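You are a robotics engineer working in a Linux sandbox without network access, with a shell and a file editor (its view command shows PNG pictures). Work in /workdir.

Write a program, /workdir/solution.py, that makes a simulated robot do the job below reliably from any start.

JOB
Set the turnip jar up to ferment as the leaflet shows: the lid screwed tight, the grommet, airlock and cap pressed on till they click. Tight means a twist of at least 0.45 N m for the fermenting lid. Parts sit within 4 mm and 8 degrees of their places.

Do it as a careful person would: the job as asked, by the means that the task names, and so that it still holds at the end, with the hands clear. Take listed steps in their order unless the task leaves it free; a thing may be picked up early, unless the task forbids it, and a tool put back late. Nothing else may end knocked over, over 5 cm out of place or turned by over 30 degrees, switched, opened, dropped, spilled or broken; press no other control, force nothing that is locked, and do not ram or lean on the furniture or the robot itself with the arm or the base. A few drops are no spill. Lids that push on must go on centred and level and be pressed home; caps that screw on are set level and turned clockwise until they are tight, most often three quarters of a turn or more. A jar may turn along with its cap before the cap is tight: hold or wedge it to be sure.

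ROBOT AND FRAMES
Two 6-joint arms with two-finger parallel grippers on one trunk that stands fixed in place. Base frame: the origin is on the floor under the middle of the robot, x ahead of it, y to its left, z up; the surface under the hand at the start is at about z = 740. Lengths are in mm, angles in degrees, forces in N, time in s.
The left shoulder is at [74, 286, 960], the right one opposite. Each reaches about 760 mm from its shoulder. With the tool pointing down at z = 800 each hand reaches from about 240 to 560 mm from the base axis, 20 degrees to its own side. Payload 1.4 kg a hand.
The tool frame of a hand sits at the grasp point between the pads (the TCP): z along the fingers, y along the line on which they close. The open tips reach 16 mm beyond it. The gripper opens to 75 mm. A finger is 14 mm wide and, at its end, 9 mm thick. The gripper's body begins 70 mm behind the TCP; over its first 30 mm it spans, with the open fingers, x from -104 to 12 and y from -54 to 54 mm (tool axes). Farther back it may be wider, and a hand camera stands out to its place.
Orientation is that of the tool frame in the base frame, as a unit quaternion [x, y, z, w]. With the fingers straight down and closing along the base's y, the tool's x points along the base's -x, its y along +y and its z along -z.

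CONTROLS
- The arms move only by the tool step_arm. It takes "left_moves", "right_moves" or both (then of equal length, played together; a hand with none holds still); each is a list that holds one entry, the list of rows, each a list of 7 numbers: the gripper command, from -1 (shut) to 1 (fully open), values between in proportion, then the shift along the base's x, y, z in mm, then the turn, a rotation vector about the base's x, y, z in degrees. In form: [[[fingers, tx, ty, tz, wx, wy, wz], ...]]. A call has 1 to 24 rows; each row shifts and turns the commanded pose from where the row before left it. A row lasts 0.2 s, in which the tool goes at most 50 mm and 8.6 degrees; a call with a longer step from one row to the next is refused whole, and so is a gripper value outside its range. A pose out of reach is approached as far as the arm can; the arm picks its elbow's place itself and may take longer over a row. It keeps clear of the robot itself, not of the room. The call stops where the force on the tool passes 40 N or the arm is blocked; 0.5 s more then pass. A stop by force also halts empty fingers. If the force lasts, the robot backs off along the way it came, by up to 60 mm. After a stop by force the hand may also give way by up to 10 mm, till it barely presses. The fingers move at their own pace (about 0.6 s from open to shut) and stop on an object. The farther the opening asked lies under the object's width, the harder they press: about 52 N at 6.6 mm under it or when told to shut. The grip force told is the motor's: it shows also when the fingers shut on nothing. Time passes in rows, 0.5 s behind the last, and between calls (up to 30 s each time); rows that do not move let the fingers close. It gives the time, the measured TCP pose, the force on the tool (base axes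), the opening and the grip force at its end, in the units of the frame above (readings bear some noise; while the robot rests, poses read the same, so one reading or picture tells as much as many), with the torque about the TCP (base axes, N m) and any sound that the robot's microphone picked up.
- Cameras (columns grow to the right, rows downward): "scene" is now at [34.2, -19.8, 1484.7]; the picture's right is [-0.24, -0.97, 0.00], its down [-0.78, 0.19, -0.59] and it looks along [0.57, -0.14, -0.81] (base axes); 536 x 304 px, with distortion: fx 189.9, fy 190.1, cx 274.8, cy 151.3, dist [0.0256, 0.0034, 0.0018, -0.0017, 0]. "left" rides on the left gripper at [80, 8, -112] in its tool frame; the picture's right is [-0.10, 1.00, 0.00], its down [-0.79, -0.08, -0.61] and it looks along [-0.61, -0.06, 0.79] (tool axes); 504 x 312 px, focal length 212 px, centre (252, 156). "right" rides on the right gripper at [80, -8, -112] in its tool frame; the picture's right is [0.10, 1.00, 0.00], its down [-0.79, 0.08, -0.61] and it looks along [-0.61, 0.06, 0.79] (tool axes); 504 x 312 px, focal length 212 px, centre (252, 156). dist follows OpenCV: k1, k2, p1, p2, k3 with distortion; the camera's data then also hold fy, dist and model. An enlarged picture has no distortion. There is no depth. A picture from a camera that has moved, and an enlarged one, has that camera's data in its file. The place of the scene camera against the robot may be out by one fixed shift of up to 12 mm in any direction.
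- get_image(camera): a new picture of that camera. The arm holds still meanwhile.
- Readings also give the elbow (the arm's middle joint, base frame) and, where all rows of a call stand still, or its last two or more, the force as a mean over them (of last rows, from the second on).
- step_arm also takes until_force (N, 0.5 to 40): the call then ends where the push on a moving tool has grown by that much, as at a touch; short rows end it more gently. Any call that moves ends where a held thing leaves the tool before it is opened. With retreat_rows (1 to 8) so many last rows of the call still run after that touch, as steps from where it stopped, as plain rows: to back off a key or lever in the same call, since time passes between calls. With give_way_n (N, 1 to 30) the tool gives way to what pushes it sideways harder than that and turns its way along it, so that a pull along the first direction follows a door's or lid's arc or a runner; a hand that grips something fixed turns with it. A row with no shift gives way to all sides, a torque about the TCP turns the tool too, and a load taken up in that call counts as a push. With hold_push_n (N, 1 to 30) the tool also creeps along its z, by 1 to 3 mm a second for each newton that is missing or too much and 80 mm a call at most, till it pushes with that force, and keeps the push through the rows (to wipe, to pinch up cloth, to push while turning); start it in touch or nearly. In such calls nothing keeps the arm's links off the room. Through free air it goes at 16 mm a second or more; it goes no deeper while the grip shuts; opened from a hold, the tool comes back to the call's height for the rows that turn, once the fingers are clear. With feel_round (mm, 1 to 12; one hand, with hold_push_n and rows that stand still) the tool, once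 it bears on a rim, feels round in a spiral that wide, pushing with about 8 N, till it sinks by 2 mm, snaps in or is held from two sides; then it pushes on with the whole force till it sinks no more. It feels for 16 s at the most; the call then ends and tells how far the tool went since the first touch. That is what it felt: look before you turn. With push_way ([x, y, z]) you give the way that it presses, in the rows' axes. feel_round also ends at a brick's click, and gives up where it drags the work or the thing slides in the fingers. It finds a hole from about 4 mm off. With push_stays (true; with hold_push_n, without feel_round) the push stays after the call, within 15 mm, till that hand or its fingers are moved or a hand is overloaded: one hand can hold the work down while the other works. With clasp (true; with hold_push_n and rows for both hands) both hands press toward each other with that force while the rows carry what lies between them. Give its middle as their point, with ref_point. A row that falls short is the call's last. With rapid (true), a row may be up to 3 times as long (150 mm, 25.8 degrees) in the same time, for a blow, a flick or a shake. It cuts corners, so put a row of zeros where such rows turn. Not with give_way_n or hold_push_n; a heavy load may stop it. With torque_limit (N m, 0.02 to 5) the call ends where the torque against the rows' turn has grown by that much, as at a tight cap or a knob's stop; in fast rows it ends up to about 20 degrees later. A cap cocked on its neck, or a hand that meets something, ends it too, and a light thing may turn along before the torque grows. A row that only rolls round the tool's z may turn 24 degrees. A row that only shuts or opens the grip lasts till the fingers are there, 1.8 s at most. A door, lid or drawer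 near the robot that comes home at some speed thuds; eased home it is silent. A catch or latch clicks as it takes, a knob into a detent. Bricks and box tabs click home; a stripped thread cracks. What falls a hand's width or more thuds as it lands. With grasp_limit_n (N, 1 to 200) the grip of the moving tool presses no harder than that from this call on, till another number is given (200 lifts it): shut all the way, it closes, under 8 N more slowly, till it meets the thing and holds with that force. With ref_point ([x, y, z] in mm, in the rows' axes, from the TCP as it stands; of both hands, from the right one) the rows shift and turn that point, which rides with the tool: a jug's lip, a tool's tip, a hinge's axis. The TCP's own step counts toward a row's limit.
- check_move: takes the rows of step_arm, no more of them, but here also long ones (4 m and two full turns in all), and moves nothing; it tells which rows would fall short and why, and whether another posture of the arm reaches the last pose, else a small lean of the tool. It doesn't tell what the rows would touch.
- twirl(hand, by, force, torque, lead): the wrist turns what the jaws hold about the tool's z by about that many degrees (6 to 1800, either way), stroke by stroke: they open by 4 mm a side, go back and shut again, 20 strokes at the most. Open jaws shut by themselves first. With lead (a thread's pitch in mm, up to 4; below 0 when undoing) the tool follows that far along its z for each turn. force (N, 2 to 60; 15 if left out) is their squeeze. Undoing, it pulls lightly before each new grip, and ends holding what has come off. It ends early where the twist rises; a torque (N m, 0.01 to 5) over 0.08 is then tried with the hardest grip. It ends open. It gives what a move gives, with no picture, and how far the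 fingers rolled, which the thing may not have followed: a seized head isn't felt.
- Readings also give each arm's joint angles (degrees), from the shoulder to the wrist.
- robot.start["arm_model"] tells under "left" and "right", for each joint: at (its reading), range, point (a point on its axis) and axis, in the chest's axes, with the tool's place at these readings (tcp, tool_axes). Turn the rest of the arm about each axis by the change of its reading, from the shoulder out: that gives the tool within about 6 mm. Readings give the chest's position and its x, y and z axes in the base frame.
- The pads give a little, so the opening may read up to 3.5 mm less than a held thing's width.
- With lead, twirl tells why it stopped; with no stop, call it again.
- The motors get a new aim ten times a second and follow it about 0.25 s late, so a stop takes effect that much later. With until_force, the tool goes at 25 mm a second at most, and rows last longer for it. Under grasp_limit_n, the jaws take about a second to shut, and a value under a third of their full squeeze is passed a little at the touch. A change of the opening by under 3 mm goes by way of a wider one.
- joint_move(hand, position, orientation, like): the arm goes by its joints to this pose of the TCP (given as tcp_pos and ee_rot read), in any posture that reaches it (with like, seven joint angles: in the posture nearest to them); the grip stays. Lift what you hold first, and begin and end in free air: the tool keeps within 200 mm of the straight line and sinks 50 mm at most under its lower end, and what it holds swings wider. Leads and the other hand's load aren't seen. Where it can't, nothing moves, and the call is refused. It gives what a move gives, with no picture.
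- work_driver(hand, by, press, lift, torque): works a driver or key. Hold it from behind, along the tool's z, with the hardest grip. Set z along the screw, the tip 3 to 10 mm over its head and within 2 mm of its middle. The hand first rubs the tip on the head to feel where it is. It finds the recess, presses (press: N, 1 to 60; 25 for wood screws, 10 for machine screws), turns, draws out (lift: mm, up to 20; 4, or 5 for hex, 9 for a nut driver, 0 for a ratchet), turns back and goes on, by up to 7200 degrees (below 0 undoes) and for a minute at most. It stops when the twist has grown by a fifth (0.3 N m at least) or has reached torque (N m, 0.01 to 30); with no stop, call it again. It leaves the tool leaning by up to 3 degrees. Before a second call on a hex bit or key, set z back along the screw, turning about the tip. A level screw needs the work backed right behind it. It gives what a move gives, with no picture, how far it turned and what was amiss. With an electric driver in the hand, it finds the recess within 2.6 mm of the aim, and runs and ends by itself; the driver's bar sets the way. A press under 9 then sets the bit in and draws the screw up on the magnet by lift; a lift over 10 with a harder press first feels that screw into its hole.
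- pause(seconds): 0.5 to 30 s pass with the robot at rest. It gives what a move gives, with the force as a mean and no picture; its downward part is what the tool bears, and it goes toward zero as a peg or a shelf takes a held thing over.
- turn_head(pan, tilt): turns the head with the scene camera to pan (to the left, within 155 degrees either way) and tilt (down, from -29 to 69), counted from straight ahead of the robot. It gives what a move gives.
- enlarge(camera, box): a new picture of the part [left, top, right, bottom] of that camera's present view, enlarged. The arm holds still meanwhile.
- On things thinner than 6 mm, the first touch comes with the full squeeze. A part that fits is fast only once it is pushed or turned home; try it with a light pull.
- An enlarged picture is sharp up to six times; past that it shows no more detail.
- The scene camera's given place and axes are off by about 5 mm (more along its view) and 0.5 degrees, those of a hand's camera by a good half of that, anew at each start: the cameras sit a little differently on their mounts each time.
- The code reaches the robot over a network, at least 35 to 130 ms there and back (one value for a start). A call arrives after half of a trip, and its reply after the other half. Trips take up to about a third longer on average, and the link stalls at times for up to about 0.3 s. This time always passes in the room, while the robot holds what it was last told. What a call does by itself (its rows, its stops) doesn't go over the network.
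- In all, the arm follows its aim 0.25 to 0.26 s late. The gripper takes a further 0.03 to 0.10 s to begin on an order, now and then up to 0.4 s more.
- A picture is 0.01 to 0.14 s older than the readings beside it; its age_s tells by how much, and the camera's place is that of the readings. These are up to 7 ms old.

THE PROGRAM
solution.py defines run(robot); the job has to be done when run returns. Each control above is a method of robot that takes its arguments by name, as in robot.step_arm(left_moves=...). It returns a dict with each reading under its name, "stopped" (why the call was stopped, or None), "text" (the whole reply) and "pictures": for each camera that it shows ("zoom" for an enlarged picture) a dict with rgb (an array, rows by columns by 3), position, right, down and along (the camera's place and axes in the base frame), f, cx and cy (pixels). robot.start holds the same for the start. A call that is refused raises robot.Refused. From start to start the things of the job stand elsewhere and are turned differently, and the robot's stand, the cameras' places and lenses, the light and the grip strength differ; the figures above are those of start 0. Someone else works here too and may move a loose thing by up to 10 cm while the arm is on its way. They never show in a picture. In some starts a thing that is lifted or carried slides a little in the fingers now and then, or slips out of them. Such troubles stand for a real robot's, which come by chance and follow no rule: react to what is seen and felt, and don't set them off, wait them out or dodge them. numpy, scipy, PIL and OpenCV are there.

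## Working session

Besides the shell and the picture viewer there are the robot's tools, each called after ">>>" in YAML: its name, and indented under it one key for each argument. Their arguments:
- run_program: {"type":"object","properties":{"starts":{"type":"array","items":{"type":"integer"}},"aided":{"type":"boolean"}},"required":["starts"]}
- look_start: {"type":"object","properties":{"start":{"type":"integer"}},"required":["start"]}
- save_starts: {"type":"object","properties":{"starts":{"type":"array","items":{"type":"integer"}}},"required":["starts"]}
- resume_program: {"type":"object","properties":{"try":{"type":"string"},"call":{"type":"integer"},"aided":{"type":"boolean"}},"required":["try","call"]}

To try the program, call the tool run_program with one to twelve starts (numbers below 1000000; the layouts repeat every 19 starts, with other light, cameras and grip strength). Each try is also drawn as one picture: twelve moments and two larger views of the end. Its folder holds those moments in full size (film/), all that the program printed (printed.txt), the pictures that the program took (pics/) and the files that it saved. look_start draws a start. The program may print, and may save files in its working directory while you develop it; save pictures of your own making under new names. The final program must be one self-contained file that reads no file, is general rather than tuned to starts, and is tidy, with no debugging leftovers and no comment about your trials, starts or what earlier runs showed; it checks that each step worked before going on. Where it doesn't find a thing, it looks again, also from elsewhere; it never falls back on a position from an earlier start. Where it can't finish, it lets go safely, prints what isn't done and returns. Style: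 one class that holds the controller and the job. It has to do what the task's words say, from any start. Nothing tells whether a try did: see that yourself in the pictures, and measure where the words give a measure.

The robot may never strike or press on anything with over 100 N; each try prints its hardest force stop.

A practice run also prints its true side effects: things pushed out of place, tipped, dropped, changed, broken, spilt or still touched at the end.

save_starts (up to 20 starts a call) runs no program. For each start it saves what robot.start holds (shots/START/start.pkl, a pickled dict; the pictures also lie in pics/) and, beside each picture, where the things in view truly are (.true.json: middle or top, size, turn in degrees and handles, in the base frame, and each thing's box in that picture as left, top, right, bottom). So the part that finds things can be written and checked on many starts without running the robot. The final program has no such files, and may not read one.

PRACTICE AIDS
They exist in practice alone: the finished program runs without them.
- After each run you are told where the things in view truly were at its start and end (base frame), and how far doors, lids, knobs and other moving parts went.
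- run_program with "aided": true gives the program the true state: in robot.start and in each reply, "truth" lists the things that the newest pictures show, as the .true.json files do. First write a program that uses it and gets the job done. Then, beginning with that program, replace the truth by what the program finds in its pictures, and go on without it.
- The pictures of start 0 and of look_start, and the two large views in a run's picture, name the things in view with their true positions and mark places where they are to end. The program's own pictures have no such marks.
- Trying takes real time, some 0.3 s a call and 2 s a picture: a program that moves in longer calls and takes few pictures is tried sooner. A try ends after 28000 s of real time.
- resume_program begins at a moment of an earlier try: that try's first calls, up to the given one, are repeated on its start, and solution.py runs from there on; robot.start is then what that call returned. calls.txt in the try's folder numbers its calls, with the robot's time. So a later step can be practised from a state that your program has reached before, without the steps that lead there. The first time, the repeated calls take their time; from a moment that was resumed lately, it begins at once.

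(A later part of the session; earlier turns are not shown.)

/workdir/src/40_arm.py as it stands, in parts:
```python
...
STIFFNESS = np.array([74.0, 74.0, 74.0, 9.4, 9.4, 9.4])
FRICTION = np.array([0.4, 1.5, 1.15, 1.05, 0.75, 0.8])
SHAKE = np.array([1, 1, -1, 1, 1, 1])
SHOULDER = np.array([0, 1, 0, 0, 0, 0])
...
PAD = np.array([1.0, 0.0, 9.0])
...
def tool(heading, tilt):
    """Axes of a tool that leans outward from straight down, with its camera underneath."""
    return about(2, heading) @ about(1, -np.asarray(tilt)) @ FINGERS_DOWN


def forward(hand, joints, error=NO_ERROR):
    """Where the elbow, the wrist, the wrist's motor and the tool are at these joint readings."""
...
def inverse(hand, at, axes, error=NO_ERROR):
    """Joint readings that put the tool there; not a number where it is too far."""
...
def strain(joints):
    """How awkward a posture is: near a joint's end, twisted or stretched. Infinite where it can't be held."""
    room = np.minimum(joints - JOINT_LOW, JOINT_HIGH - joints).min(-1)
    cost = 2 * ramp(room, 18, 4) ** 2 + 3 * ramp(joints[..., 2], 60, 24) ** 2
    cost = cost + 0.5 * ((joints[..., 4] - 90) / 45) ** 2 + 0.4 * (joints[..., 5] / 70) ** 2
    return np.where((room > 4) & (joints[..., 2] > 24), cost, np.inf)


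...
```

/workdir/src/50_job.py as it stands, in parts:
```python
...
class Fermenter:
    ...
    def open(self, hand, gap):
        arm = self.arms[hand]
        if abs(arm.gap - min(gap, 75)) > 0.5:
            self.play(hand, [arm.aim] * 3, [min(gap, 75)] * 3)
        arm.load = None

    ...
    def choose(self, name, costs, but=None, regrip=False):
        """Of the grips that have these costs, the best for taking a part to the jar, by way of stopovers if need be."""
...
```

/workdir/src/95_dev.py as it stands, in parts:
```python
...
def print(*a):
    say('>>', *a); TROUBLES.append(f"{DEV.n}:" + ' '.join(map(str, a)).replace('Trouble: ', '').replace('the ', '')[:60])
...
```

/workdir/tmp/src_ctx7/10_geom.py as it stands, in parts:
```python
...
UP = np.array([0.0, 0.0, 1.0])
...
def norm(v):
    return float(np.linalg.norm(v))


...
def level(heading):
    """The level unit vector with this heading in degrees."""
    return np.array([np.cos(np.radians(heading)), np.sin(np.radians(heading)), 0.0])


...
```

```bash
cd /workdir && for r in 046_start57 046_start60 046_start63 046_start62; do echo "== $r"; awk '/--- step 8/{f=1} f' runs/$r/dev.txt | cut -c1-190 | head -42; done
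```

```text
== 046_start57
[477] --- step 8 cap 1024s cpu88
[483] inspect cap sc0.92/1.00 [ 445.8 -415.1  746.8] T0.0 err[-1.2 -3.1 -0.2] T0 y142
[483] pick cap hd40 right L2 a0 r0 tilt45 cost0.4 to hd30 
[487] inspect cap sc0.88/1.00 [ 446.  -414.8  746.7] T0.0 err[-1.  -2.8 -0.3] T0 y142
[490] grasp cap gap 40.9 [ 1.6 -0.3 -0. ] [0.4, -0.7, 0.8]
[492] load sc0.91/0.69 n1 gap 40.9 [ 2.8  0.3 10. ] phi45 [ 445.5 -414.2  789. ] T0.7 err[ 0.5 -2.2 -1. ] T0 y142
[492] onward right L2 a0 r0 tilt45 cost0.7 to hd30 
[494] sight lid sc0.87/0.88 [550.6   8.1 894.1] T0.7 err[ 2.6 -0.9 -0.9] T0 y-72
[497] load sc0.87/0.70 n1 gap 40.9 [ 2.4  0.5 10.3] phi45 [550.9   7.3 985. ] T1.5 err[ 4.9 -1.7 -1. ] T2 y131
[498] refit cup sc0.79/0.71 [551.8   8.1 939.1] T1.6 err[ 3.8 -0.9 -0.9] T0 y139 
[502]   slide 11.7 cap [-1.6 -1.4  7.5] [-1.9, -2.0, 0.8] true [-2.  0. 41.]
[503]   slide 6.1 cap [-1.6 -1.   7.4] [0.5, 0.8, 1.9] true [-2.  0. 41.]
[504]   slide -9.0 cap [-1.8 -0.4 13.7] [3.2, 1.8, -0.4] true [-2.  0. 45.]
[508]   slide 19.2 cap [0.6 0.4 6.2] [-0.7, -1.6, 2.5] true [ 1.  0. 40.]
[509]   slide 4.7 cap [0.7 0.4 6. ] [-2.3, -1.9, 2.6] true [ 1.  0. 39.]
[510]   slide -9.0 cap [ 1.   0.6 10.2] [3.4, 2.4, -0.2] true [ 1.  2. 42.]
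[514]   slide 10.8 cap [-2.7 -0.3  8.2] [-2.2, -2.2, 0.4] true [-2.  0. 41.]
[515]   slide 6.7 cap [-1.8  0.   7.3] [-6.6, -4.0, -1.2] true [-2.  0. 40.]
[516]   slide -9.0 cap [-1.4 -0.2  9.8] [-0.5, 0.4, -3.4] true [-1.  1. 41.]
[520]   slide 5.9 cap [-0.9  0.7  6.1] [-5.4, -4.0, -1.7] true [ 0.  0. 39.]
[521]   slide 4.7 cap [0.  0.8 6.2] [-3.5, -1.4, 0.5] true [ 0.  0. 39.]
[522]   slide -9.0 cap [ 1.5  1.1 21.1] [7.8, 4.8, 3.0] true [ 2.  2. 53.]
[526]   slide 15.8 cap [ 0.8 -1.   6. ] [-5.3, -3.4, 0.5] true [ 0.  1. 39.]
[527]   slide 4.6 cap [ 1.  -0.9  5.7] [-2.4, -0.5, 2.7] true [ 0.  0. 39.]
[528]   slide -9.0 cap [ 1.  -0.8  7.8] [2.9, 1.1, -1.9] true [ 0.  1. 39.]
[532]   slide 16.2 cap [-2.4  1.2  8.4] [-4.1, -1.9, -0.3] true [-3.  2. 42.]
[533]   slide 7.0 cap [-2.2  1.   8.4] [1.9, 0.6, 2.6] true [-2.  2. 41.]
[534]   slide -9.0 cap [-2.4  0.9 20.1] [2.4, 1.7, -1.3] true [-3.  2. 52.]
[538]   slide 11.9 cap [ 0.9 -1.   7.5] [-3.9, -2.5, -0.4] true [ 0.  1. 40.]
[539]   slide 6.0 cap [ 0.8 -1.3  7.2] [0.4, 0.2, 1.7] true [ 0.  1. 40.]
[540]   slide -9.0 cap [-0.3 -1.3 16. ] [3.7, 2.7, -0.7] true [-1.  0. 48.]
[544]   slide 15.4 cap [-1.4 -2.   8.3] [-1.6, -0.2, 1.2] true [-2.  0. 41.]
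[545]   slide 6.8 cap [-0.6 -0.5  6.7] [-0.1, 0.0, 1.1] true [-1.  1. 40.]
[546]   slide -9.0 cap [-1.2 -1.  15.4] [2.7, 2.1, -0.7] true [-1.  0. 47.]
[546] enter False [-1.3 -1.1 15.4] 9.0
[546] RAISE step RuntimeError('the cap does not go in') sc0.79/0.71
[546] >> Trouble: the cap does not go in
[548] --- step 8 cap 1210s cpu94
[558] survey  jar [550.6   8.1 812.4] 240 True
[558] onward right L2 a0 r0 tilt45 cost3.3 to hd50 
[560] sight lid sc0.86/0.88 [549.9   9.2 894.7] T0.9 err[ 1.9  0.2 -0.3] T0 y-72
[563] load sc0.88/0.70 n1 gap 40.9 [ 2.7  0.2 10.3] phi45 [552.4   7.5 984.5] T2.1 err[ 4.4 -1.5 -0.5] T2 y151
== 046_start60
[463] --- step 8 cap 956s cpu85
[469] inspect cap sc0.94/1.00 [ 425.4 -187.5  755. ] T0.0 err[ 2.4  1.5 -0. ] T0 y-73
[469] pick cap hd0 right L2 a0 r0 tilt35 cost-0.8 to hd40 
[473] inspect cap sc0.94/1.00 [ 425.6 -188.6  755.1] T0.0 err[2.6 0.4 0.1] T0 y-73
[476] grasp cap gap 41.0 [ 2.1 -0.2  0.5] [-1.1, 0.2, -0.6]
[478] load sc0.92/0.70 n1 gap 41.0 [4.  0.1 8.9] phi36 [ 426.6 -188.1  801.2] T0.4 err[ 2.6 -0.1  0.2] T0 y-74
[478] onward right L2 a0 r0 tilt35 cost0.4 to hd40 
[480] sight lid sc0.88/0.89 [480.9  25.6 895.5] T0.7 err[3.9 2.6 0.5] T0 y38
[483] load sc0.87/0.70 n1 gap 41.0 [ 4.4 -0.6  8.9] phi36 [479.6  24.  987.1] T2.2 err[5.6 1.  1.1] T2 y-33
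[484] refit cup sc0.72/0.68 [482.3  25.  940.3] T1.8 err[5.3 2.  0.3] T0 y177 
[486]   slide 15.1 cap [-0.1 -0.8  7.9] [-0.1, -0.9, 1.3] true [-1.  0. 40.]
[487]   slide 6.4 cap [ 0.2 -0.7  7.3] [0.6, 0.8, 2.8] true [-1.  0. 39.]
[488]   slide -9.0 cap [-0.  -1.2 18.3] [4.0, 2.6, 0.1] true [-1. -1. 49.]
[490]   slide 14.1 cap [ 0.7 -0.5  7.2] [0.3, 0.7, 2.1] true [-1.  0. 39.]
[491]   slide 5.7 cap [ 1.1 -0.2  6.8] [-5.1, -3.0, -1.1] true [-1.  0. 39.]
[492]   slide -9.0 cap [ 0.9 -0.7 13. ] [-0.1, 0.0, -2.3] true [-1.  0. 44.]
[496]   slide 15.8 cap [-1.1  1.9  8.3] [0.2, -1.2, 3.5] true [-2.  1. 40.]
[497]   slide 6.8 cap [-0.8  2.   7.6] [-0.4, -1.5, 2.0] true [-1.  1. 40.]
[498]   slide -9.0 cap [-1.   1.7 15.2] [3.9, 2.6, 0.2] true [-2.  1. 46.]
[502]   slide 21.6 cap [1.9 3.4 8.9] [-4.6, -3.4, 1.9] true [ 1.  3. 42.]
[503]   slide 7.5 cap [2.  3.6 9. ] [-4.3, -4.4, 3.1] true [ 1.  3. 42.]
[504]   slide -9.0 cap [ 1.8  3.6 13. ] [2.9, 2.7, -0.1] true [ 1.  3. 44.]
[507]   slide 14.6 cap [ 1.1 -1.   7.4] [-1.8, -1.0, 1.7] true [ 0. -1. 40.]
[508]   slide 5.9 cap [ 1.2 -0.9  7.3] [-2.5, -2.0, 0.2] true [ 0. -1. 39.]
[509]   slide -9.0 cap [ 0.7 -0.5 13.2] [1.3, 1.8, -1.2] true [ 0. -1. 44.]
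[511] HEARD pop [-2.1, -2.0, 0.1]
[511]   slide 15.0 cap [-1.2  0.2  8.5] [-2.1, -2.0, 0.1] true [-2. -2. 41.]
[512]   slide 7.0 cap [-0.7  0.4  8.3] [-1.7, -1.0, 1.9] true [-1. -1. 40.]
[513]   slide -9.0 cap [-0.5 -0.2 16.4] [1.2, 2.0, -1.1] true [-2.  0. 47.]
[517]   slide 15.4 cap [ 2.2 -0.8  7.4] [-3.2, -2.2, 1.2] true [ 0.  0. 40.]
[518]   slide 5.9 cap [ 2.  -0.3  7.2] [-6.0, -3.3, 0.0] true [ 0.  0. 39.]
[519]   slide -9.0 cap [ 2.1  0.5 12.8] [0.0, 1.0, -2.4] true [ 1.  0. 44.]
[523]   slide 15.5 cap [-0.6 -1.5  8.4] [-1.4, -1.5, 1.3] true [-2. -2. 41.]
[524]   slide 6.9 cap [ 0.9 -0.3  8. ] [-3.3, -2.6, 1.6] true [ 0. -1. 40.]
[525]   slide -9.0 cap [ 1.1 -0.1 17.1] [3.0, 1.9, -1.2] true [ 0.  0. 48.]
[525] enter False [ 0.9 -0.1 17. ] 9.0
[525] RAISE step RuntimeError('the cap does not go in') sc0.72/0.68
[525] >> Trouble: the cap does not go in
[527] --- step 8 cap 1119s cpu90
[536] survey  jar [480.9  25.6 814.7] 227 True
[536] onward right L2 a0 r0 tilt35 cost1.9 to hd10 
[538] sight lid sc0.91/0.89 [481.3  25.  895.5] T0.3 err[4.3 2.  0.5] T0 y38
== 046_start63
[421] --- step 8 cap 872s cpu79
[427] inspect cap sc0.93/1.00 [ 446.3 -347.6  748. ] T13.1 err[ -1.7 -12.6  -4. ] T13 y-151
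[427] pick cap hd-90 right L2 a0 r0 tilt25 cost-0.6 to hd40 
[431] inspect cap sc0.94/1.00 [ 446.3 -347.9  748.6] T13.2 err[ -1.7 -12.9  -3.4] T13 y-151
[434] grasp cap gap 41.2 [ 2.5 -0.1  2. ] [-0.2, -0.7, -0.2]
[436] load sc0.96/0.71 n1 gap 41.2 [ 1.5 -0.4 11.4] phi26 [ 447.1 -348.9  790.6] T14.3 err[ -1.9 -13.9  -2.4] T14 y-151
[436] onward right L2 a0 r0 tilt25 cost1.3 to hd40 
[439] sight lid sc0.89/0.87 [403.6   6.7 895.7] T0.5 err[-1.4 -7.3  0.7] T0 y-173
[442] load sc0.91/0.73 n1 gap 41.2 [ 2.   0.7 11.6] phi26 [402.7   4.7 985.6] T0.3 err[-0.3 -7.3 -0.4] T1 y-20
[443] refit cup sc0.70/0.66 [403.3   6.7 939.7] T2.4 err[-1.7 -7.3 -0.3] T0 y-43 
[447]   slide 12.2 cap [0.2 0.1 7.2] [-2.3, -2.7, 0.4] true [-2. -1. 40.]
[448]   slide 5.8 cap [0.4 0.1 7. ] [-0.6, -1.8, 1.1] true [-2. -1. 40.]
[449]   slide -9.0 cap [ 0.4  0.1 10. ] [1.0, -0.4, -2.3] true [-2. -1. 42.]
[451]   slide 13.9 cap [-0.1  0.2  7.7] [-0.6, -0.5, 1.5] true [-2. -1. 41.]
[452]   slide 6.2 cap [-0.1  0.4  7.3] [-0.5, -0.6, 0.9] true [-2. -1. 40.]
[453]   slide -9.0 cap [-0.4  0.1 19.4] [2.9, 2.3, 1.2] true [-3. -1. 51.]
[457] HEARD pop [-1.1, -1.6, 2.1]
[457]   slide 12.1 cap [-2.2 -0.2  7.7] [-1.1, -1.6, 2.1] true [-4. -1. 41.]
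[458]   slide 6.2 cap [-1.3 -0.4  7.7] [-4.1, -4.0, 2.0] true [-4. -1. 41.]
[459]   slide -9.0 cap [-0.9 -1.2 13.9] [1.7, 1.7, -0.1] true [-4. -1. 46.]
[463]   slide 11.8 cap [1.3 1.1 6.3] [-4.2, -4.6, 0.2] true [-1.  0. 39.]
[464]   slide 4.9 cap [2.1 0.7 5.9] [-3.1, -3.2, 0.1] true [-1.  0. 39.]
[465]   slide -9.0 cap [ 2.1  0.2 11.5] [-0.5, 0.1, -2.4] true [-1.  0. 43.]
[468]   slide 15.6 cap [ 1.1 -0.9  7. ] [-0.5, 0.2, 1.8] true [-2. -1. 40.]
[469]   slide 5.5 cap [ 2.2 -0.1  6. ] [-3.6, -4.7, -0.9] true [-1.  0. 39.]
[470]   slide -9.0 cap [ 2.  -0.5 11.4] [2.9, 3.4, -0.7] true [-1.  0. 43.]
[473]   slide 15.0 cap [0.1 1.2 7.3] [-2.7, -1.7, 0.5] true [-3.  1. 40.]
[474]   slide 5.8 cap [0.3 1.3 6.9] [-2.9, -3.1, 1.4] true [-2.  0. 40.]
[475]   slide -9.0 cap [0.3 1.2 9.9] [0.8, 0.4, -1.2] true [-2.  0. 42.]
[479]   slide 14.4 cap [ 2.  -0.1  6.4] [-2.2, -1.4, 1.2] true [-1. -1. 39.]
[480]   slide 4.9 cap [2.1 0.4 5.7] [-1.5, -1.3, 1.8] true [-1.  0. 39.]
[481]   slide -9.0 cap [ 2.2 -0.3 11.3] [2.2, 2.7, -0.4] true [-1.  0. 43.]
[484]   slide 13.4 cap [-1.5 -0.7  7.6] [-2.1, -2.8, 1.9] true [-3. -2. 41.]
[485]   slide 6.2 cap [-1.4 -0.6  7.7] [-2.4, -2.6, 1.3] true [-3. -2. 41.]
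[486]   slide -9.0 cap [-1.4 -1.1 15.6] [0.9, 0.8, -0.8] true [-3. -2. 47.]
[486] enter False [-1.5 -1.2 15.6] 9.0
[486] RAISE step RuntimeError('the cap does not go in') sc0.70/0.66
[486] >> Trouble: the cap does not go in
[488] --- step 8 cap 1039s cpu84
[497] survey  jar [403.6   6.7 813.9] 86 True
[497] onward right L2 a0 r0 tilt25 cost1.8 to hd80 
[499] sight lid sc0.88/0.87 [401.8   8.5 895.6] T0.8 err[-3.2 -5.5  0.6] T0 y-173
== 046_start62
[524] --- step 8 cap 1056s cpu117
[536] survey cap jar [344.2  99.1 813.8] 274 True
[538] inspect cap sc0.93/1.00 [ 343.7 -323.1  746.9] T0.0 err[ 3.7 -7.1 -0.1] T0 y86
[538] pick cap hd40 right L2 a0 r0 tilt35 cost-0.6 to hd60 
[542] inspect cap sc0.90/1.00 [ 342.6 -322.8  746.9] T0.0 err[ 2.6 -6.8 -0.1] T0 y86
[545] grasp cap gap 41.1 [-0.5  0.1  0.4] [-0.5, -0.6, 1.4]
[547] load sc0.91/0.70 n1 gap 41.1 [ 1.6  0.  11. ] phi35 [ 343.8 -322.   791.4] T0.1 err[ 2.8 -7.   0.4] T0 y86
[547] onward right L2 a0 r0 tilt35 cost0.1 to hd60 
[549] sight lid sc0.85/0.79 [338.1  98.5 897.4] T0.7 err[ 0.1 -5.5  2.4] T0 y-150
[552] load sc0.92/0.72 n1 gap 41.1 [ 2.8 -0.4 12.8] phi35 [338.7  99.6 985.4] T1.2 err[ 2.7 -6.4  2.4] T2 y104
[553] refit cup sc0.90/0.51 [340.   97.5 943.2] T1.0 err[ 2.  -6.5  3.2] T0 y-27 
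[555] load sc0.91/0.72 n1 gap 41.1 [ 3.  -0.4 12.9] phi35 [339.5  97.4 988.7] T1.4 err[ 1.5 -6.6  2.7] T1 y104
[556] refit cup sc0.85/0.64 [339.5  97.6 943.3] T0.8 err[ 1.5 -6.4  3.3] T0 y-27 
[559]   slide 14.4 cap [0.  0.2 5.8] [-1.9, -1.9, -0.7] true [ 1.  0. 40.]
[560]   slide 4.3 cap [-0.1  0.4  5.4] [-0.1, 0.6, 1.4] true [ 1.  0. 39.]
[561]   slide -9.0 cap [-0.4 -0.2 15.8] [2.2, 2.6, -1.4] true [ 0.  0. 49.]
[564]   slide 13.9 cap [0.4 0.7 5.5] [-2.6, -3.9, -0.6] true [ 1.  1. 39.]
[565]   slide 4.1 cap [0.1 1.  5.2] [-1.2, -2.6, 1.5] true [ 1.  1. 39.]
[566]   slide -9.0 cap [ 0.1  0.9 11.2] [1.4, 1.0, -2.1] true [ 1.  1. 44.]
[568]   slide 15.1 cap [-1.5  1.1  5.9] [-3.6, -4.5, 0.6] true [-1.  1. 40.]
[569]   slide 4.5 cap [-1.3  1.4  5.6] [-3.3, -4.9, -0.2] true [ 0.  1. 40.]
[570]   slide -9.0 cap [-1.   1.  10.8] [0.8, -0.2, -2.5] true [ 0.  1. 44.]
[573]   slide 14.4 cap [0.  2.3 6.7] [-3.6, -5.6, 1.0] true [ 0.  3. 41.]
[574]   slide 5.2 cap [0.1 2.4 6.4] [-3.4, -5.2, -0.5] true [ 0.  2. 40.]
[575]   slide -9.0 cap [ 0.1  2.2 12.1] [1.0, 1.3, -1.8] true [ 0.  3. 45.]
[578]   slide 14.6 cap [ 1.2 -0.3  2.1] [-2.0, -1.8, 0.6] true [ 1.  1. 36.]
[578] enter True [ 1.3 -0.1  2.2] 9.0
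[584]   slide 9.3 tips [ 0.  -0.7  5. ] [0.0, 0.4, 1.7] true [ 0.  0. 33.]
[594] HEARD snap [0.3, -0.2, -0.5]
[595] press_home cap high2.2 clicks 3 [('gro', 914.0, 0), ('cup', 940.0, 0), ('cap', 973.0, 0)]
[597] refit cup sc0.98/0.17 [338.2  98.2 943.3] T1.0 err[ 0.2 -5.8  3.3] T0 y-27 
[597] confirm cap sc0.91/1.00 off [0.6 0.8 0. ] [339.4  99.  975.6] T0.8 err[ 0.4 -5.   2.6] T0 y104
[602] >> The jar is set up.
[602] END cpu126
```

```bash
cd /workdir; cat tmp/cz2.py; sed -n 195,220p src/40_arm.py; grep -n "cap" src/20_shapes.py
```

```text
import glob,re,sys,pickle,numpy as np
np.set_printoptions(precision=1,suppress=True)
def err(l):
    m=re.search(r'err\[([^\]]*)\]',l); return np.array([float(x) for x in m[1].split()]) if m else None
for f in sorted(glob.glob('runs/0[3-9][0-9]_*/dev.txt')):
    if int(f[5:8])<35: continue
    part=None; ld=rf=None; le=[]
    for l in open(f):
        w=l.split()
        if len(w)<2: continue
        if w[1]=='---': part=w[4]; le=[]
        if part!=sys.argv[1]: continue
        if w[1]=='load': ld=err(l); ldl=l
        if w[1]=='refit': rf=err(l)
        if w[1]=='onward': tilt=w[6]
        if w[1]=='lean': le.append(w[2]+re.findall(r'\[[^\]]*\]',l)[1])
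        if w[1]=='HEARD': le.append(w[2])
        if w[1]=='enter' and ld is not None:
            print(f[5:-8],tilt,'rel',ld-rf,l.strip().split('enter')[1],le); le=[]
        return error / SCENE_ERROR
    off = forward(name, camera.home, error).at - forward(name, camera.home).at
    return np.concatenate([error[:6], off, error[9:]]) / HAND_ERROR


# ---------------------------------------------------------------- how the parts are handled

ORDER = ['follower', 'weight', 'weight', 'gasket', 'lid', 'grommet', 'cup', 'bell', 'cap']


def handling(width, levels, meet, lean, stop=0.0, press=0.0, aside=0.0, tilt=55.0, play=(), tips=0.0, ends=False):
    """How a part is gripped and put on.

    The pads close on a width, aside from the axis, at one of these levels over the part's foot (the
    first is the best for fitting it), with the tool tilted no more than so. A short part that lies
    may also be taken by its ends. The part meets the jar so far above its seat. It is let go at stop
    above the seat, or pressed down with a force: one that clicks by the finger tips, set so far apart.
    It may then seem too high and askew by its play. Let go with no more than this lean, it lands upright.
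    """
    return Data(width=width, levels=levels, meet=meet, lean=lean, stop=stop, press=press, aside=aside, tilt=tilt,
                play=play, tips=tips, ends=ends)


SNUG, TIGHT = 0.2, 0.85
THREAD, PITCH = 620.0, 3.0
PARTS = {
31:    'cap': shape([(19, 0), (21, 0), (21, 12.9), (20.1, 14), (0, 14), (0, 12), (19, 12)], (0, 1, 2)),
36:         'grommet': 173.7, 'cup': 200.0, 'bell': 211.5, 'cap': 232.3}
53:    if name == 'cap':
```

```bash
cd /workdir && sed -n 1,110p src/40_arm.py; ls runs/046_start63 runs/046_start60| tr '\n' ' '; grep -h -- "--- step" runs/046_start63/dev.txt | tr '\n' ' '
```

```text
# ---------------------------------------------------------------- the arms

SIDES = {'left': 1, 'right': -1}
OTHER = {'left': 'right', 'right': 'left'}
JOINT_LOW = np.array([-148.0, -88.0, 2.0, -88.0, 2.0, -118.0])
JOINT_HIGH = np.array([173.0, 118.0, 175.0, 88.0, 178.0, 118.0])
STIFFNESS = np.array([74.0, 74.0, 74.0, 9.4, 9.4, 9.4])
FRICTION = np.array([0.4, 1.5, 1.15, 1.05, 0.75, 0.8])
SHAKE = np.array([1, 1, -1, 1, 1, 1])
SHOULDER = np.array([0, 1, 0, 0, 0, 0])
FINGERS_DOWN = np.diag([-1.0, 1.0, -1.0])
PAD = np.array([1.0, 0.0, 9.0])
TIP = 9.0

# A camera's error: six joint offsets (degrees), a shift of its base (mm) and a twist of its mount (degrees).
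NO_ERROR = np.zeros(12)
HAND_ERROR = np.array([0.7, 0.7, 0.9, 3.0, 2.0, 2.0, 5.0, 5.0, 5.0, 0.35, 0.35, 0.35])
SCENE_ERROR = np.array([1.0, 1.0, 1.0, 1.0, 1.0, 1.0, 9.0, 9.0, 9.0, 0.6, 0.6, 0.6])


def about(k, degrees):
    """Rotation matrices about the k-th coordinate axis."""
    a, i, j = np.radians(degrees), (k + 1) % 3, (k + 2) % 3
    matrix = np.zeros(np.shape(a) + (3, 3))
    matrix[..., k, k] = 1
    matrix[..., i, i] = matrix[..., j, j] = np.cos(a)
    matrix[..., j, i], matrix[..., i, j] = np.sin(a), -np.sin(a)
    return matrix


def tool(heading, tilt):
    """Axes of a tool that leans outward from straight down, with its camera underneath."""
    return about(2, heading) @ about(1, -np.asarray(tilt)) @ FINGERS_DOWN


def forward(hand, joints, error=NO_ERROR):
    """Where the elbow, the wrist, the wrist's motor and the tool are at these joint readings."""
    side, q = SIDES[hand], np.moveaxis(np.asarray(joints) + error[:6], -1, 0)
    yaw = about(2, -side * q[0])
    elbow = error[6:9] + [60, 300 * side, 960] + yaw @ [20, 0, 0] + yaw @ about(1, q[1]) @ [0, 0, 264]
    wrist = elbow + yaw @ about(1, q[1] + q[2] - 90) @ [245, 0, 60]
    pitch = yaw @ about(1, q[1] + q[2] + q[3] - 180)
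    axes = pitch @ about(0, side * (q[4] - 90)) @ about(2, side * q[5]) @ FINGERS_DOWN
    return Data(elbow=elbow, wrist=wrist, motor=wrist + pitch @ [60, 0, -74],
                at=wrist + pitch @ [0, 0, -74] + axes @ [44, 0, 166.3], axes=axes @ turn(error[9:]))


def inverse(hand, at, axes, error=NO_ERROR):
    """Joint readings that put the tool there; not a number where it is too far."""
    side, axes = SIDES[hand], axes @ turn(-error[9:])
    x, y, z = np.moveaxis(at - axes @ [44, 0, 166.3] - error[6:9] - [60, 300 * side, 960], -1, 0)
    yaw = np.degrees(np.arctan2(y, x))
    rest = about(2, -yaw) @ axes @ FINGERS_DOWN
    pitch = np.degrees(np.arctan2(rest[..., 0, 2], rest[..., 2, 2]))
    roll = -np.degrees(np.arcsin(np.clip(rest[..., 1, 2], -1, 1)))
    rest = about(0, -roll) @ about(1, -pitch) @ rest
    spin = np.degrees(np.arctan2(rest[..., 1, 0], rest[..., 0, 0]))
    out, up = np.hypot(x, y) - 20 + 74 * np.sin(np.radians(pitch)), z + 74 * np.cos(np.radians(pitch))
    upper, fore, span = 264.0, np.hypot(245, 60), np.hypot(out, up)
    with np.errstate(invalid='ignore'):
        shoulder = 90 - np.degrees(np.arctan2(up, out) + np.arccos((upper**2 + span**2 - fore**2) / (2 * upper * span)))
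        elbow = 180 + np.degrees(np.arctan2(60, 245) - np.arccos((upper**2 + fore**2 - span**2) / (2 * upper * fore)))
    joints = [-side * yaw, shoulder, elbow, wrap(pitch - shoulder - elbow + 180), 90 + side * roll, side * spin]
    return np.stack(joints, -1) - error[:6]


def strain(joints):
    """How awkward a posture is: near a joint's end, twisted or stretched. Infinite where it can't be held."""
    room = np.minimum(joints - JOINT_LOW, JOINT_HIGH - joints).min(-1)
    cost = 2 * ramp(room, 18, 4) ** 2 + 3 * ramp(joints[..., 2], 60, 24) ** 2
    cost = cost + 0.5 * ((joints[..., 4] - 90) / 45) ** 2 + 0.4 * (joints[..., 5] / 70) ** 2
    return np.where((room > 4) & (joints[..., 2] > 24), cost, np.inf)


def lean_on(hand, joints, error, point, force, torque=(0, 0, 0)):
    """By how much the soft joints must be told to go on, so that a point of the tool pushes and twists so."""
    here, moved = forward(hand, joints, error), forward(hand, joints + 0.01 * np.eye(6), error)
    shifts = moved.at + moved.axes @ point - here.at - here.axes @ point
    work = shifts / 1000 @ force + np.radians(turn_of(moved.axes @ here.axes.T)) @ torque
    return np.degrees(work / np.radians(0.01) / STIFFNESS)


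def hand_balls(gap):
    """Balls (x, y, z, radius) that cover a hand, in its tool frame: four for the tips, then the fingers, then the rest."""
    finger = [(3, 4.5, 11.5, 4.5), (-3, 4.5, 11.5, 4.5), (2, 4, -3, 6), (-14, 3, -4, 5), (0, 7, -22, 8), (-24, 6, -23, 7),
              (-5, 13, -45, 13), (-36, 11, -47, 12), (-5, 14, -64, 15), (-45, 13, -66, 14), (-85, 12, -70, 13)]
    balls = [(x, side * (gap / 2 + y), z, radius) for x, y, z, radius in finger for side in (-1, 1)]
    balls += [(x, y, -84, 19) for x in (-86, -46, -6) for y in (-38, 0, 38)]
    balls += [(-44, 0, z, 40) for z in (-122, -166, -205, -240)]
    return np.array(balls + [(82, 0, -114, 22), (50, 0, -128, 10), (20, 0, -140, 10)], float)


def block(at, half, axes=np.eye(3)):
    """An obstacle: a box with three half sizes, or a cylinder with its radius and half height."""
    return Data(at=np.array(at, float), half=np.array(half, float), axes=axes)


def blocks_of(name, at):
    """Cylinders that cover a part."""
    section, cuts = SHAPES[name].section, {'follower': [-20.0], 'lid': [2.0], 'jar': [54.0]}.get(name, [])
    heights = [section[:, 1].min(), *cuts, section[:, 1].max()]
    return [block(at.at + at.axis * (low + high) / 2, (section[section[:, 1] >= low, 0].max(), (high - low) / 2),
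                  frame(at.axis)) for low, high in zip(heights, heights[1:])]


def arm_blocks(place):
    """Boxes that cover a hand with some room to spare, and cylinders that cover its motor and its forearm."""
    boxes = (((-20, 0, -28), (38, 45, 45)), ((-45, 0, -85), (69, 68, 28)), ((-44, 0, -170), (52, 52, 80)),
runs/046_start60: calls.txt dev.txt film film.png log.pkl pics printed.txt solution.py state_000.pkl state_057.pkl state_084.pkl state_118.pkl state_147.pkl state_150.pkl state_187.pkl state_217.pkl state_306.pkl state_330.pkl state_360.pkl state_394.pkl state_434.pkl state_463.pkl state_527.pkl  runs/046_start63: calls.txt dev.txt film film.png log.pkl pics printed.txt solution.py state_000.pkl state_053.pkl state_080.pkl state_113.pkl state_142.pkl state_145.pkl state_179.pkl state_208.pkl state_284.pkl state_313.pkl state_353.pkl state_392.pkl state_421.pkl state_488.pkl [0] --- step 0 follower 0s cpu0 [53] --- step 0 follower 70s cpu24 [80] --- step 1 weight 133s cpu29 [113] --- step 2 weight 204s cpu35 [142] --- step 3 gasket 264s cpu41 [145] --- step 3 gasket 270s cpu42 [179] --- step 4 lid 349s cpu47 [208] --- step 5 grommet 411s cpu50 [284] --- step 5 grommet 594s cpu53 [313] --- step 5 grommet 652s cpu61 [353] --- step 6 cup 734s cpu68 [392] --- step 7 bell 812s cpu72 [421] --- step 8 cap 872s cpu79 [488] --- step 8 cap 1039s cpu84 
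```

```bash
mkdir -p /workdir/tmp && cd /workdir && cat > tmp/qs.py <<'E'
"""Little stick-slip model of the arm with a cap in a funnel (dev only)."""
import sys, glob
exec(''.join(open(f).read() for f in sorted(glob.glob('/workdir/src/[0-4]*.py'))))
np.set_printoptions(precision=2, suppress=True, linewidth=180)
K = np.array([80,80,80,10,10,10.]); D = np.array([5,5,5,1.5,1.5,1.5]) 
def jac(f, q):
    return np.stack([(f(q + 0.01*e) - f(q)) / np.radians(0.01) / 1000 for e in np.eye(6)], -1)
class Sim:
    def __init__(s, N=300, seed=0, mu=(0.6, 1.1), off=1.3, play=0.4, h0=5.5, slope=1.0, point=PAD, start=20.):
        r = s.r = np.random.default_rng(seed); s.N = N; s.play_, s.h0, s.slope = play, h0, slope
        at = np.column_stack([r.uniform(340, 560, N), r.uniform(-80, 100, N), np.full(N, 985.)])
        head = np.degrees(np.arctan2(at[:,1]+300, at[:,0]-60)) + r.normal(0, 15, N)
        axes = tool(head, r.uniform(25, 48, N))
        q = inverse('right', at - axes @ point, axes); bad = ~np.isfinite(strain(q)); q[bad] = q[~bad][0]
        s.q0 = q.copy(); s.q = q.copy()
        P = lambda pt: (lambda q: (lambda f: f.at + f.axes @ pt)(forward('right', q)))
        s.J = jac(P(point), q)
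        M = np.zeros((N,6,6)) + np.diag([.03,.03,.03,.004,.004,.003])
        for m, f in ((1.2, lambda q: forward('right', q).elbow), (0.9, lambda q: forward('right', q).wrist), (0.5, P(np.array([-44,0,-150.]))), (0.5, P(np.array([-30,0,-80.])))):
            j = jac(f, q); M += m * np.swapaxes(j,1,2) @ j
        s.dt = 0.01; s.M = M; s.A = np.linalg.inv(M / s.dt + np.diag(D))
        s.reach = np.linalg.norm(at[:, :2] - [60,-300], axis=1, keepdims=True)
        s.est = FRICTION * (1 + np.array([0, 0.0016, 0.0006, 0.0006, 0, 0]) * (s.reach - 480))
        s.band = np.radians(s.est * r.normal(1, 0.12, (N,6))) * K
        s.mu = r.uniform(*mu, N); s.p0 = np.column_stack([r.normal(0, off, (N,2)), np.full(N, start)])
        s.c = q + s.est * r.uniform(-.3,.3,(N,6)); s.aim = q.copy(); s.cf = s.c.copy(); s.v = np.zeros((N,6)); s.lam = np.zeros((N,9))
        s.peak = np.zeros(N); s.side = np.zeros(N); s.hit = np.zeros(N); s.f = np.zeros((N,3))
    def p(s): return s.p0 + 1000 * np.einsum('nij,nj->ni', s.J, np.radians(s.q - s.q0))
    def tick(s):
        p = s.p(); r = np.linalg.norm(p[:, :2], axis=1) + 1e-9; u = np.column_stack([p[:, :2] / r[:, None], np.zeros(s.N)])
        k = s.slope; w = np.hypot(1, k)
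        gs = np.stack([s.play_ - r, (p[:,2] - s.h0 - k * (r - s.play_)) / w, p[:,2] - 9.0]); which = gs.argmax(0); g = gs.max(0)
        n = np.choose(which[:, None], [-u, (UP - k * u) / w, UP + 0 * u])
        floor = p[:,2] < 0.05; s.hit = np.where(floor & (s.hit == 0), abs(np.einsum('nj,nj->n', s.J[:,2], s.v)) * 1000 + 1e-3, s.hit)
        n[floor] = UP; g = np.where(floor, p[:,2], g)
        t1 = np.cross(UP, u); t2 = np.cross(n, t1); B = np.stack([n, t1, t2], 1)
        G = np.concatenate([np.broadcast_to(np.eye(6), (s.N,6,6)), B @ s.J], 1)
        AG = s.A @ np.swapaxes(G,1,2); W = G @ AG
        v = np.einsum('nij,nj->ni', s.A, np.einsum('nij,nj->ni', s.M, s.v) / s.dt + K * np.radians(s.cf - s.q))
        w_ = np.einsum('nij,nj->ni', G, v); w_[:,6] += np.where(g > 0, g, 0.3 * g) / 1000 / s.dt
        lam = s.lam; w_ += np.einsum('nij,nj->ni', W, lam)
        for _ in range(8):
            for i in range(7):
                new = lam[:,i] - w_[:,i] / W[:,i,i]
                new = np.clip(new, -s.band[:,i], s.band[:,i]) if i < 6 else np.maximum(new, 0)
                w_ += W[:,:,i] * (new - lam[:,i])[:,None]; lam[:,i] = new
            new = lam[:,7:] - w_[:,7:] / (W[:,7,7] + W[:,8,8])[:,None]
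            new *= np.minimum(1, s.mu * lam[:,6] / (np.linalg.norm(new, axis=1) + 1e-12))[:,None]
            w_ += np.einsum('nij,nj->ni', W[:,:,7:], new - lam[:,7:]); lam[:,7:] = new
        s.v = v + np.einsum('nij,nj->ni', AG, lam); s.q += np.degrees(s.v * s.dt)
        s.f = np.einsum('ni,nij->nj', lam[:,6:], B); s.peak = np.maximum(s.peak, np.linalg.norm(s.f, axis=1)); s.side = np.maximum(s.side, np.linalg.norm(s.f[:, :2], axis=1))
    def play(s, path, mask=None):
        """path: rows x N x 6"""
        path = np.array(path)
        if mask is not None: path = np.where(mask[None,:,None], path, s.aim[None])
        for row in [*path, path[-1], path[-1], path[-1]]:
            a = s.aim.copy()
            for share in (0.5, 1.0):
                for _ in range(10):
                    s.cf += (a + share * (row - a) - s.cf) * 0.15; s.tick()
            s.aim = row.copy()
    def lean(s, f): return np.degrees(np.einsum('nij,ni->nj', s.J, f + np.zeros((s.N,3))) / STIFFNESS)
    def slide(s, down, mask=None):
        way = (np.sign(down) * s.est[:,1])[None] + np.linspace(0, 1, 9)[:,None] * np.degrees(down / s.reach[:,0])
        s.play(s.q.copy()[None] + way[..., None] * SHOULDER, mask)
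    def out(s): return s.p()[:,2] > 4.5
    def say(s, tag):
        o = s.out(); p = s.p()
        print(f'{tag:22s} in {100*(1-o.mean()):3.0f}%  z_out {np.median(p[o,2]) if o.any() else 0:.1f} r_out {np.median(np.linalg.norm(p[o,:2],axis=1)) if o.any() else 0:.1f} z_in {np.median(p[~o,2]) if (~o).any() else 0:.1f} fz {np.median(s.f[o,2]) if o.any() else 0:.1f} peak {np.percentile(s.peak,[50,95])} side {np.percentile(s.side,[50,95])} floor {100*(s.hit>0).mean():.0f}% v {np.percentile(s.hit,95):.0f}', flush=True)
E
cat > tmp/q1.py <<'E'
exec(open('/workdir/tmp/qs.py').read())
import time; t=time.time()
s = Sim()
s.slide(s.p()[:,2]-2.5); s.say('slide')
s.slide(s.p()[:,2]-1.5, s.out()); s.say('slide2')
print(time.time()-t)
E
python tmp/q1.py
```

```text
slide                  in   3%  z_out 6.8 r_out 1.6 z_in 2.9 fz 1.6 peak [1.99 2.84] side [0.55 1.27] floor 0% v 0
slide2                 in   3%  z_out 6.7 r_out 1.6 z_in 2.8 fz 1.9 peak [2.14 3.52] side [0.64 1.37] floor 0% v 0
2.150822877883911
```

```bash
cd /workdir && cat > tmp/q2.py <<'E'
exec(open('/workdir/tmp/qs.py').read())
import copy
def tremble(s, path, fading=8, strength=1.3, shake=SHAKE):
    path = np.concatenate([path, np.repeat(path[-1:], fading + 1, axis=0)])
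    sizes = np.concatenate([np.full(len(path) - fading - 1, strength), np.linspace(strength, 0.7, fading), [0]])
    wave = np.where((np.arange(len(path)) + 1) // 2 % 2, -1.0, 1.0) * sizes
    return path + wave[:, None, None] * shake * s.est
def pos(s, d):
    """joint offsets for a pure translation d (N x 3)"""
    f = forward('right', s.q0); return inverse('right', f.at + d, f.axes) - s.q0
base = Sim(); 
s = copy.deepcopy(base)
path = np.array([s.q0 + pos(s, -UP * z) for z in np.linspace(1.5, 20, 13)]); s.play(tremble(s, path, 3)); s.say('old descent')
base.slide(base.p()[:,2]-2.5); base.say('slide')
def circles(name, amps, lead, down=0.0, rows=24, turns=3, joints=np.array([1,0,0,1,1,0])):
    s = copy.deepcopy(base); aim0 = s.aim.copy()
    for amp in amps:
        path = []
        for k in range(1, rows + 1):
            share = k / rows; size = min(4 * share, 1, 8 * (1 - share))
            unitd = s.lean(level(360 * turns * share)); top = np.hypot(s.lean(level(0)), s.lean(level(90)))
            path.append(aim0 + s.lean(-down * UP) + size * joints * (amp * unitd + lead * s.est * unitd / top))
        s.play(np.array(path), s.out()); s.say(f'{name} {amp}')
circles('force lead1', (1, 1.7, 2.5), 1.0)
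circles('force lead1 down.5', (1, 1.7, 2.5), 1.0, 0.5)
circles('force all', (1, 1.7, 2.5), 0.0, 0.0, joints=np.ones(6))
E
python tmp/q2.py
```

```text
old descent            in  57%  z_out 6.1 r_out 1.0 z_in 0.3 fz 0.8 peak [ 5.78 13.18] side [2.46 5.48] floor 43% v 43
slide                  in   3%  z_out 6.8 r_out 1.6 z_in 2.9 fz 1.6 peak [1.99 2.84] side [0.55 1.27] floor 0% v 0
force lead1 1          in  66%  z_out 6.1 r_out 1.0 z_in 2.6 fz 1.4 peak [2.84 5.46] side [2.18 3.69] floor 3% v 0
force lead1 1.7        in  87%  z_out 5.9 r_out 0.7 z_in 2.4 fz 0.5 peak [2.94 7.55] side [2.31 5.12] floor 7% v 2
force lead1 2.5        in  91%  z_out 6.0 r_out 0.9 z_in 2.4 fz 0.6 peak [3.02 8.16] side [2.35 5.91] floor 8% v 3
force lead1 down.5 1   in  77%  z_out 6.4 r_out 1.3 z_in 1.2 fz 2.5 peak [3.25 9.56] side [2.41 6.12] floor 20% v 24
force lead1 down.5 1.7 in  93%  z_out 6.5 r_out 1.4 z_in 1.1 fz 2.9 peak [ 3.28 13.19] side [ 2.43 11.51] floor 28% v 30
force lead1 down.5 2.5 in  96%  z_out 9.0 r_out 11.7 z_in 1.1 fz 2.9 peak [ 3.3  13.95] side [ 2.44 11.99] floor 30% v 30
force all 1            in  22%  z_out 6.6 r_out 1.5 z_in 2.3 fz 1.5 peak [2.27 3.7 ] side [1.04 1.84] floor 2% v 0
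force all 1.7          in  63%  z_out 6.3 r_out 1.1 z_in 2.6 fz 1.4 peak [2.62 5.48] side [1.89 3.56] floor 3% v 0
force all 2.5          in  88%  z_out 6.0 r_out 0.9 z_in 2.3 fz 0.3 peak [2.73 6.79] side [2.14 4.28] floor 7% v 2
```

```bash
cd /workdir && cat > tmp/q3.py <<'E'
exec(open('/workdir/tmp/qs.py').read())
import copy
def trial(name, amps, lead=1.0, goal=2.5, again=None, rows=24, turns=3, joints=(1,0,0,1,1,0), **k):
    s = Sim(N=300, **k); joints = np.array(joints); outs = []
    s.slide(s.p()[:,2] - goal + s.r.normal(0, 1.0, s.N))
    for amp in amps:
        aim0 = s.aim.copy(); path = []
        for k in range(1, rows + 1):
            share = k / rows; size = min(4 * share, 1, 8 * (1 - share))
            unitd = s.lean(level(360 * turns * share)); top = np.hypot(s.lean(level(0)), s.lean(level(90)))
            path.append(aim0 + size * joints * (amp * unitd + lead * s.est * unitd / top))
        s.play(np.array(path), s.out()); outs.append(round(100 * (1 - s.out().mean())))
        if again is not None: s.slide(s.p()[:,2] - again, s.out())
    s.say(f'{name} {outs}')
which = int(sys.argv[1])
T = [lambda: trial('base', (1, 1.5, 1.5)),
 lambda: trial('again', (1, 1.5, 1.5), again=2.0),
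 lambda: trial('again .5', (0.5, 1.0, 1.5), again=2.0),
 lambda: trial('wrist only', (1, 1.5, 1.5), again=2.0, joints=(0,0,0,1,1,0)),
 lambda: trial('2 turns', (1, 1.5, 1.5), again=2.0, turns=2),
 lambda: trial('4 turns', (1, 1.5, 1.5), again=2.0, turns=4),
 lambda: trial('neg', (1, 1.5, 1.5), again=2.0, turns=-3),
 lambda: trial('j3', (1, 1.5, 1.5), again=2.0, joints=(1,0,0.5,1,1,0)),
 lambda: trial('goal3.5', (1, 1.5, 1.5), goal=3.5, again=3.0),
 lambda: trial('goal1', (1, 1.5, 1.5), goal=1, again=1.0),
 lambda: trial('off2', (1, 1.5, 1.5), again=2.0, off=2.0),
 lambda: trial('mu hi', (1, 1.5, 1.5), again=2.0, mu=(1.0,1.5)),
 ]
for t in T[which::2]: t()
E
OMP_NUM_THREADS=1 python tmp/q3.py 0 > tmp/o0 & OMP_NUM_THREADS=1 python tmp/q3.py 1 > tmp/o1; wait; cat tmp/o0 tmp/o1
```

```text
base [62, 81, 83]      in  83%  z_out 6.2 r_out 1.1 z_in 2.4 fz 0.6 peak [3.06 7.78] side [2.28 4.97] floor 8% v 4
again .5 [34, 69, 87]  in  87%  z_out 6.4 r_out 1.3 z_in 2.2 fz 2.3 peak [ 2.89 10.87] side [2.09 7.51] floor 13% v 26
2 turns [62, 87, 91]   in  91%  z_out 6.4 r_out 1.3 z_in 2.5 fz 1.5 peak [2.49 8.12] side [1.9  4.84] floor 8% v 3
neg [59, 84, 90]       in  90%  z_out 6.2 r_out 1.1 z_in 2.6 fz 1.9 peak [3.1  7.78] side [2.32 4.58] floor 7% v 2
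goal3.5 [57, 81, 84]   in  84%  z_out 5.8 r_out 0.7 z_in 3.1 fz 0.5 peak [2.79 6.31] side [2.17 4.39] floor 5% v 0
off2 [49, 74, 78]      in  78%  z_out 9.0 r_out 11.4 z_in 2.6 fz 2.2 peak [3.27 7.29] side [2.32 4.86] floor 8% v 3
again [62, 87, 89]     in  89%  z_out 5.9 r_out 0.8 z_in 2.5 fz 2.0 peak [3.05 8.17] side [2.24 5.3 ] floor 8% v 3
wrist only [58, 84, 86] in  86%  z_out 6.4 r_out 1.3 z_in 2.5 fz 2.6 peak [2.76 8.13] side [2.02 5.07] floor 9% v 3
4 turns [55, 85, 89]   in  89%  z_out 7.1 r_out 2.0 z_in 2.5 fz 2.3 peak [3.13 8.83] side [2.39 8.17] floor 11% v 4
j3 [56, 86, 88]        in  88%  z_out 6.0 r_out 0.9 z_in 2.5 fz 1.9 peak [3.08 8.15] side [2.23 5.39] floor 8% v 4
goal1 [59, 85, 89]     in  89%  z_out 6.8 r_out 1.7 z_in 1.2 fz 3.0 peak [ 3.55 14.35] side [ 2.6  12.96] floor 26% v 33
mu hi [40, 69, 75]     in  75%  z_out 6.5 r_out 1.4 z_in 2.8 fz 3.1 peak [3.98 8.8 ] side [2.83 5.44] floor 6% v 1
```

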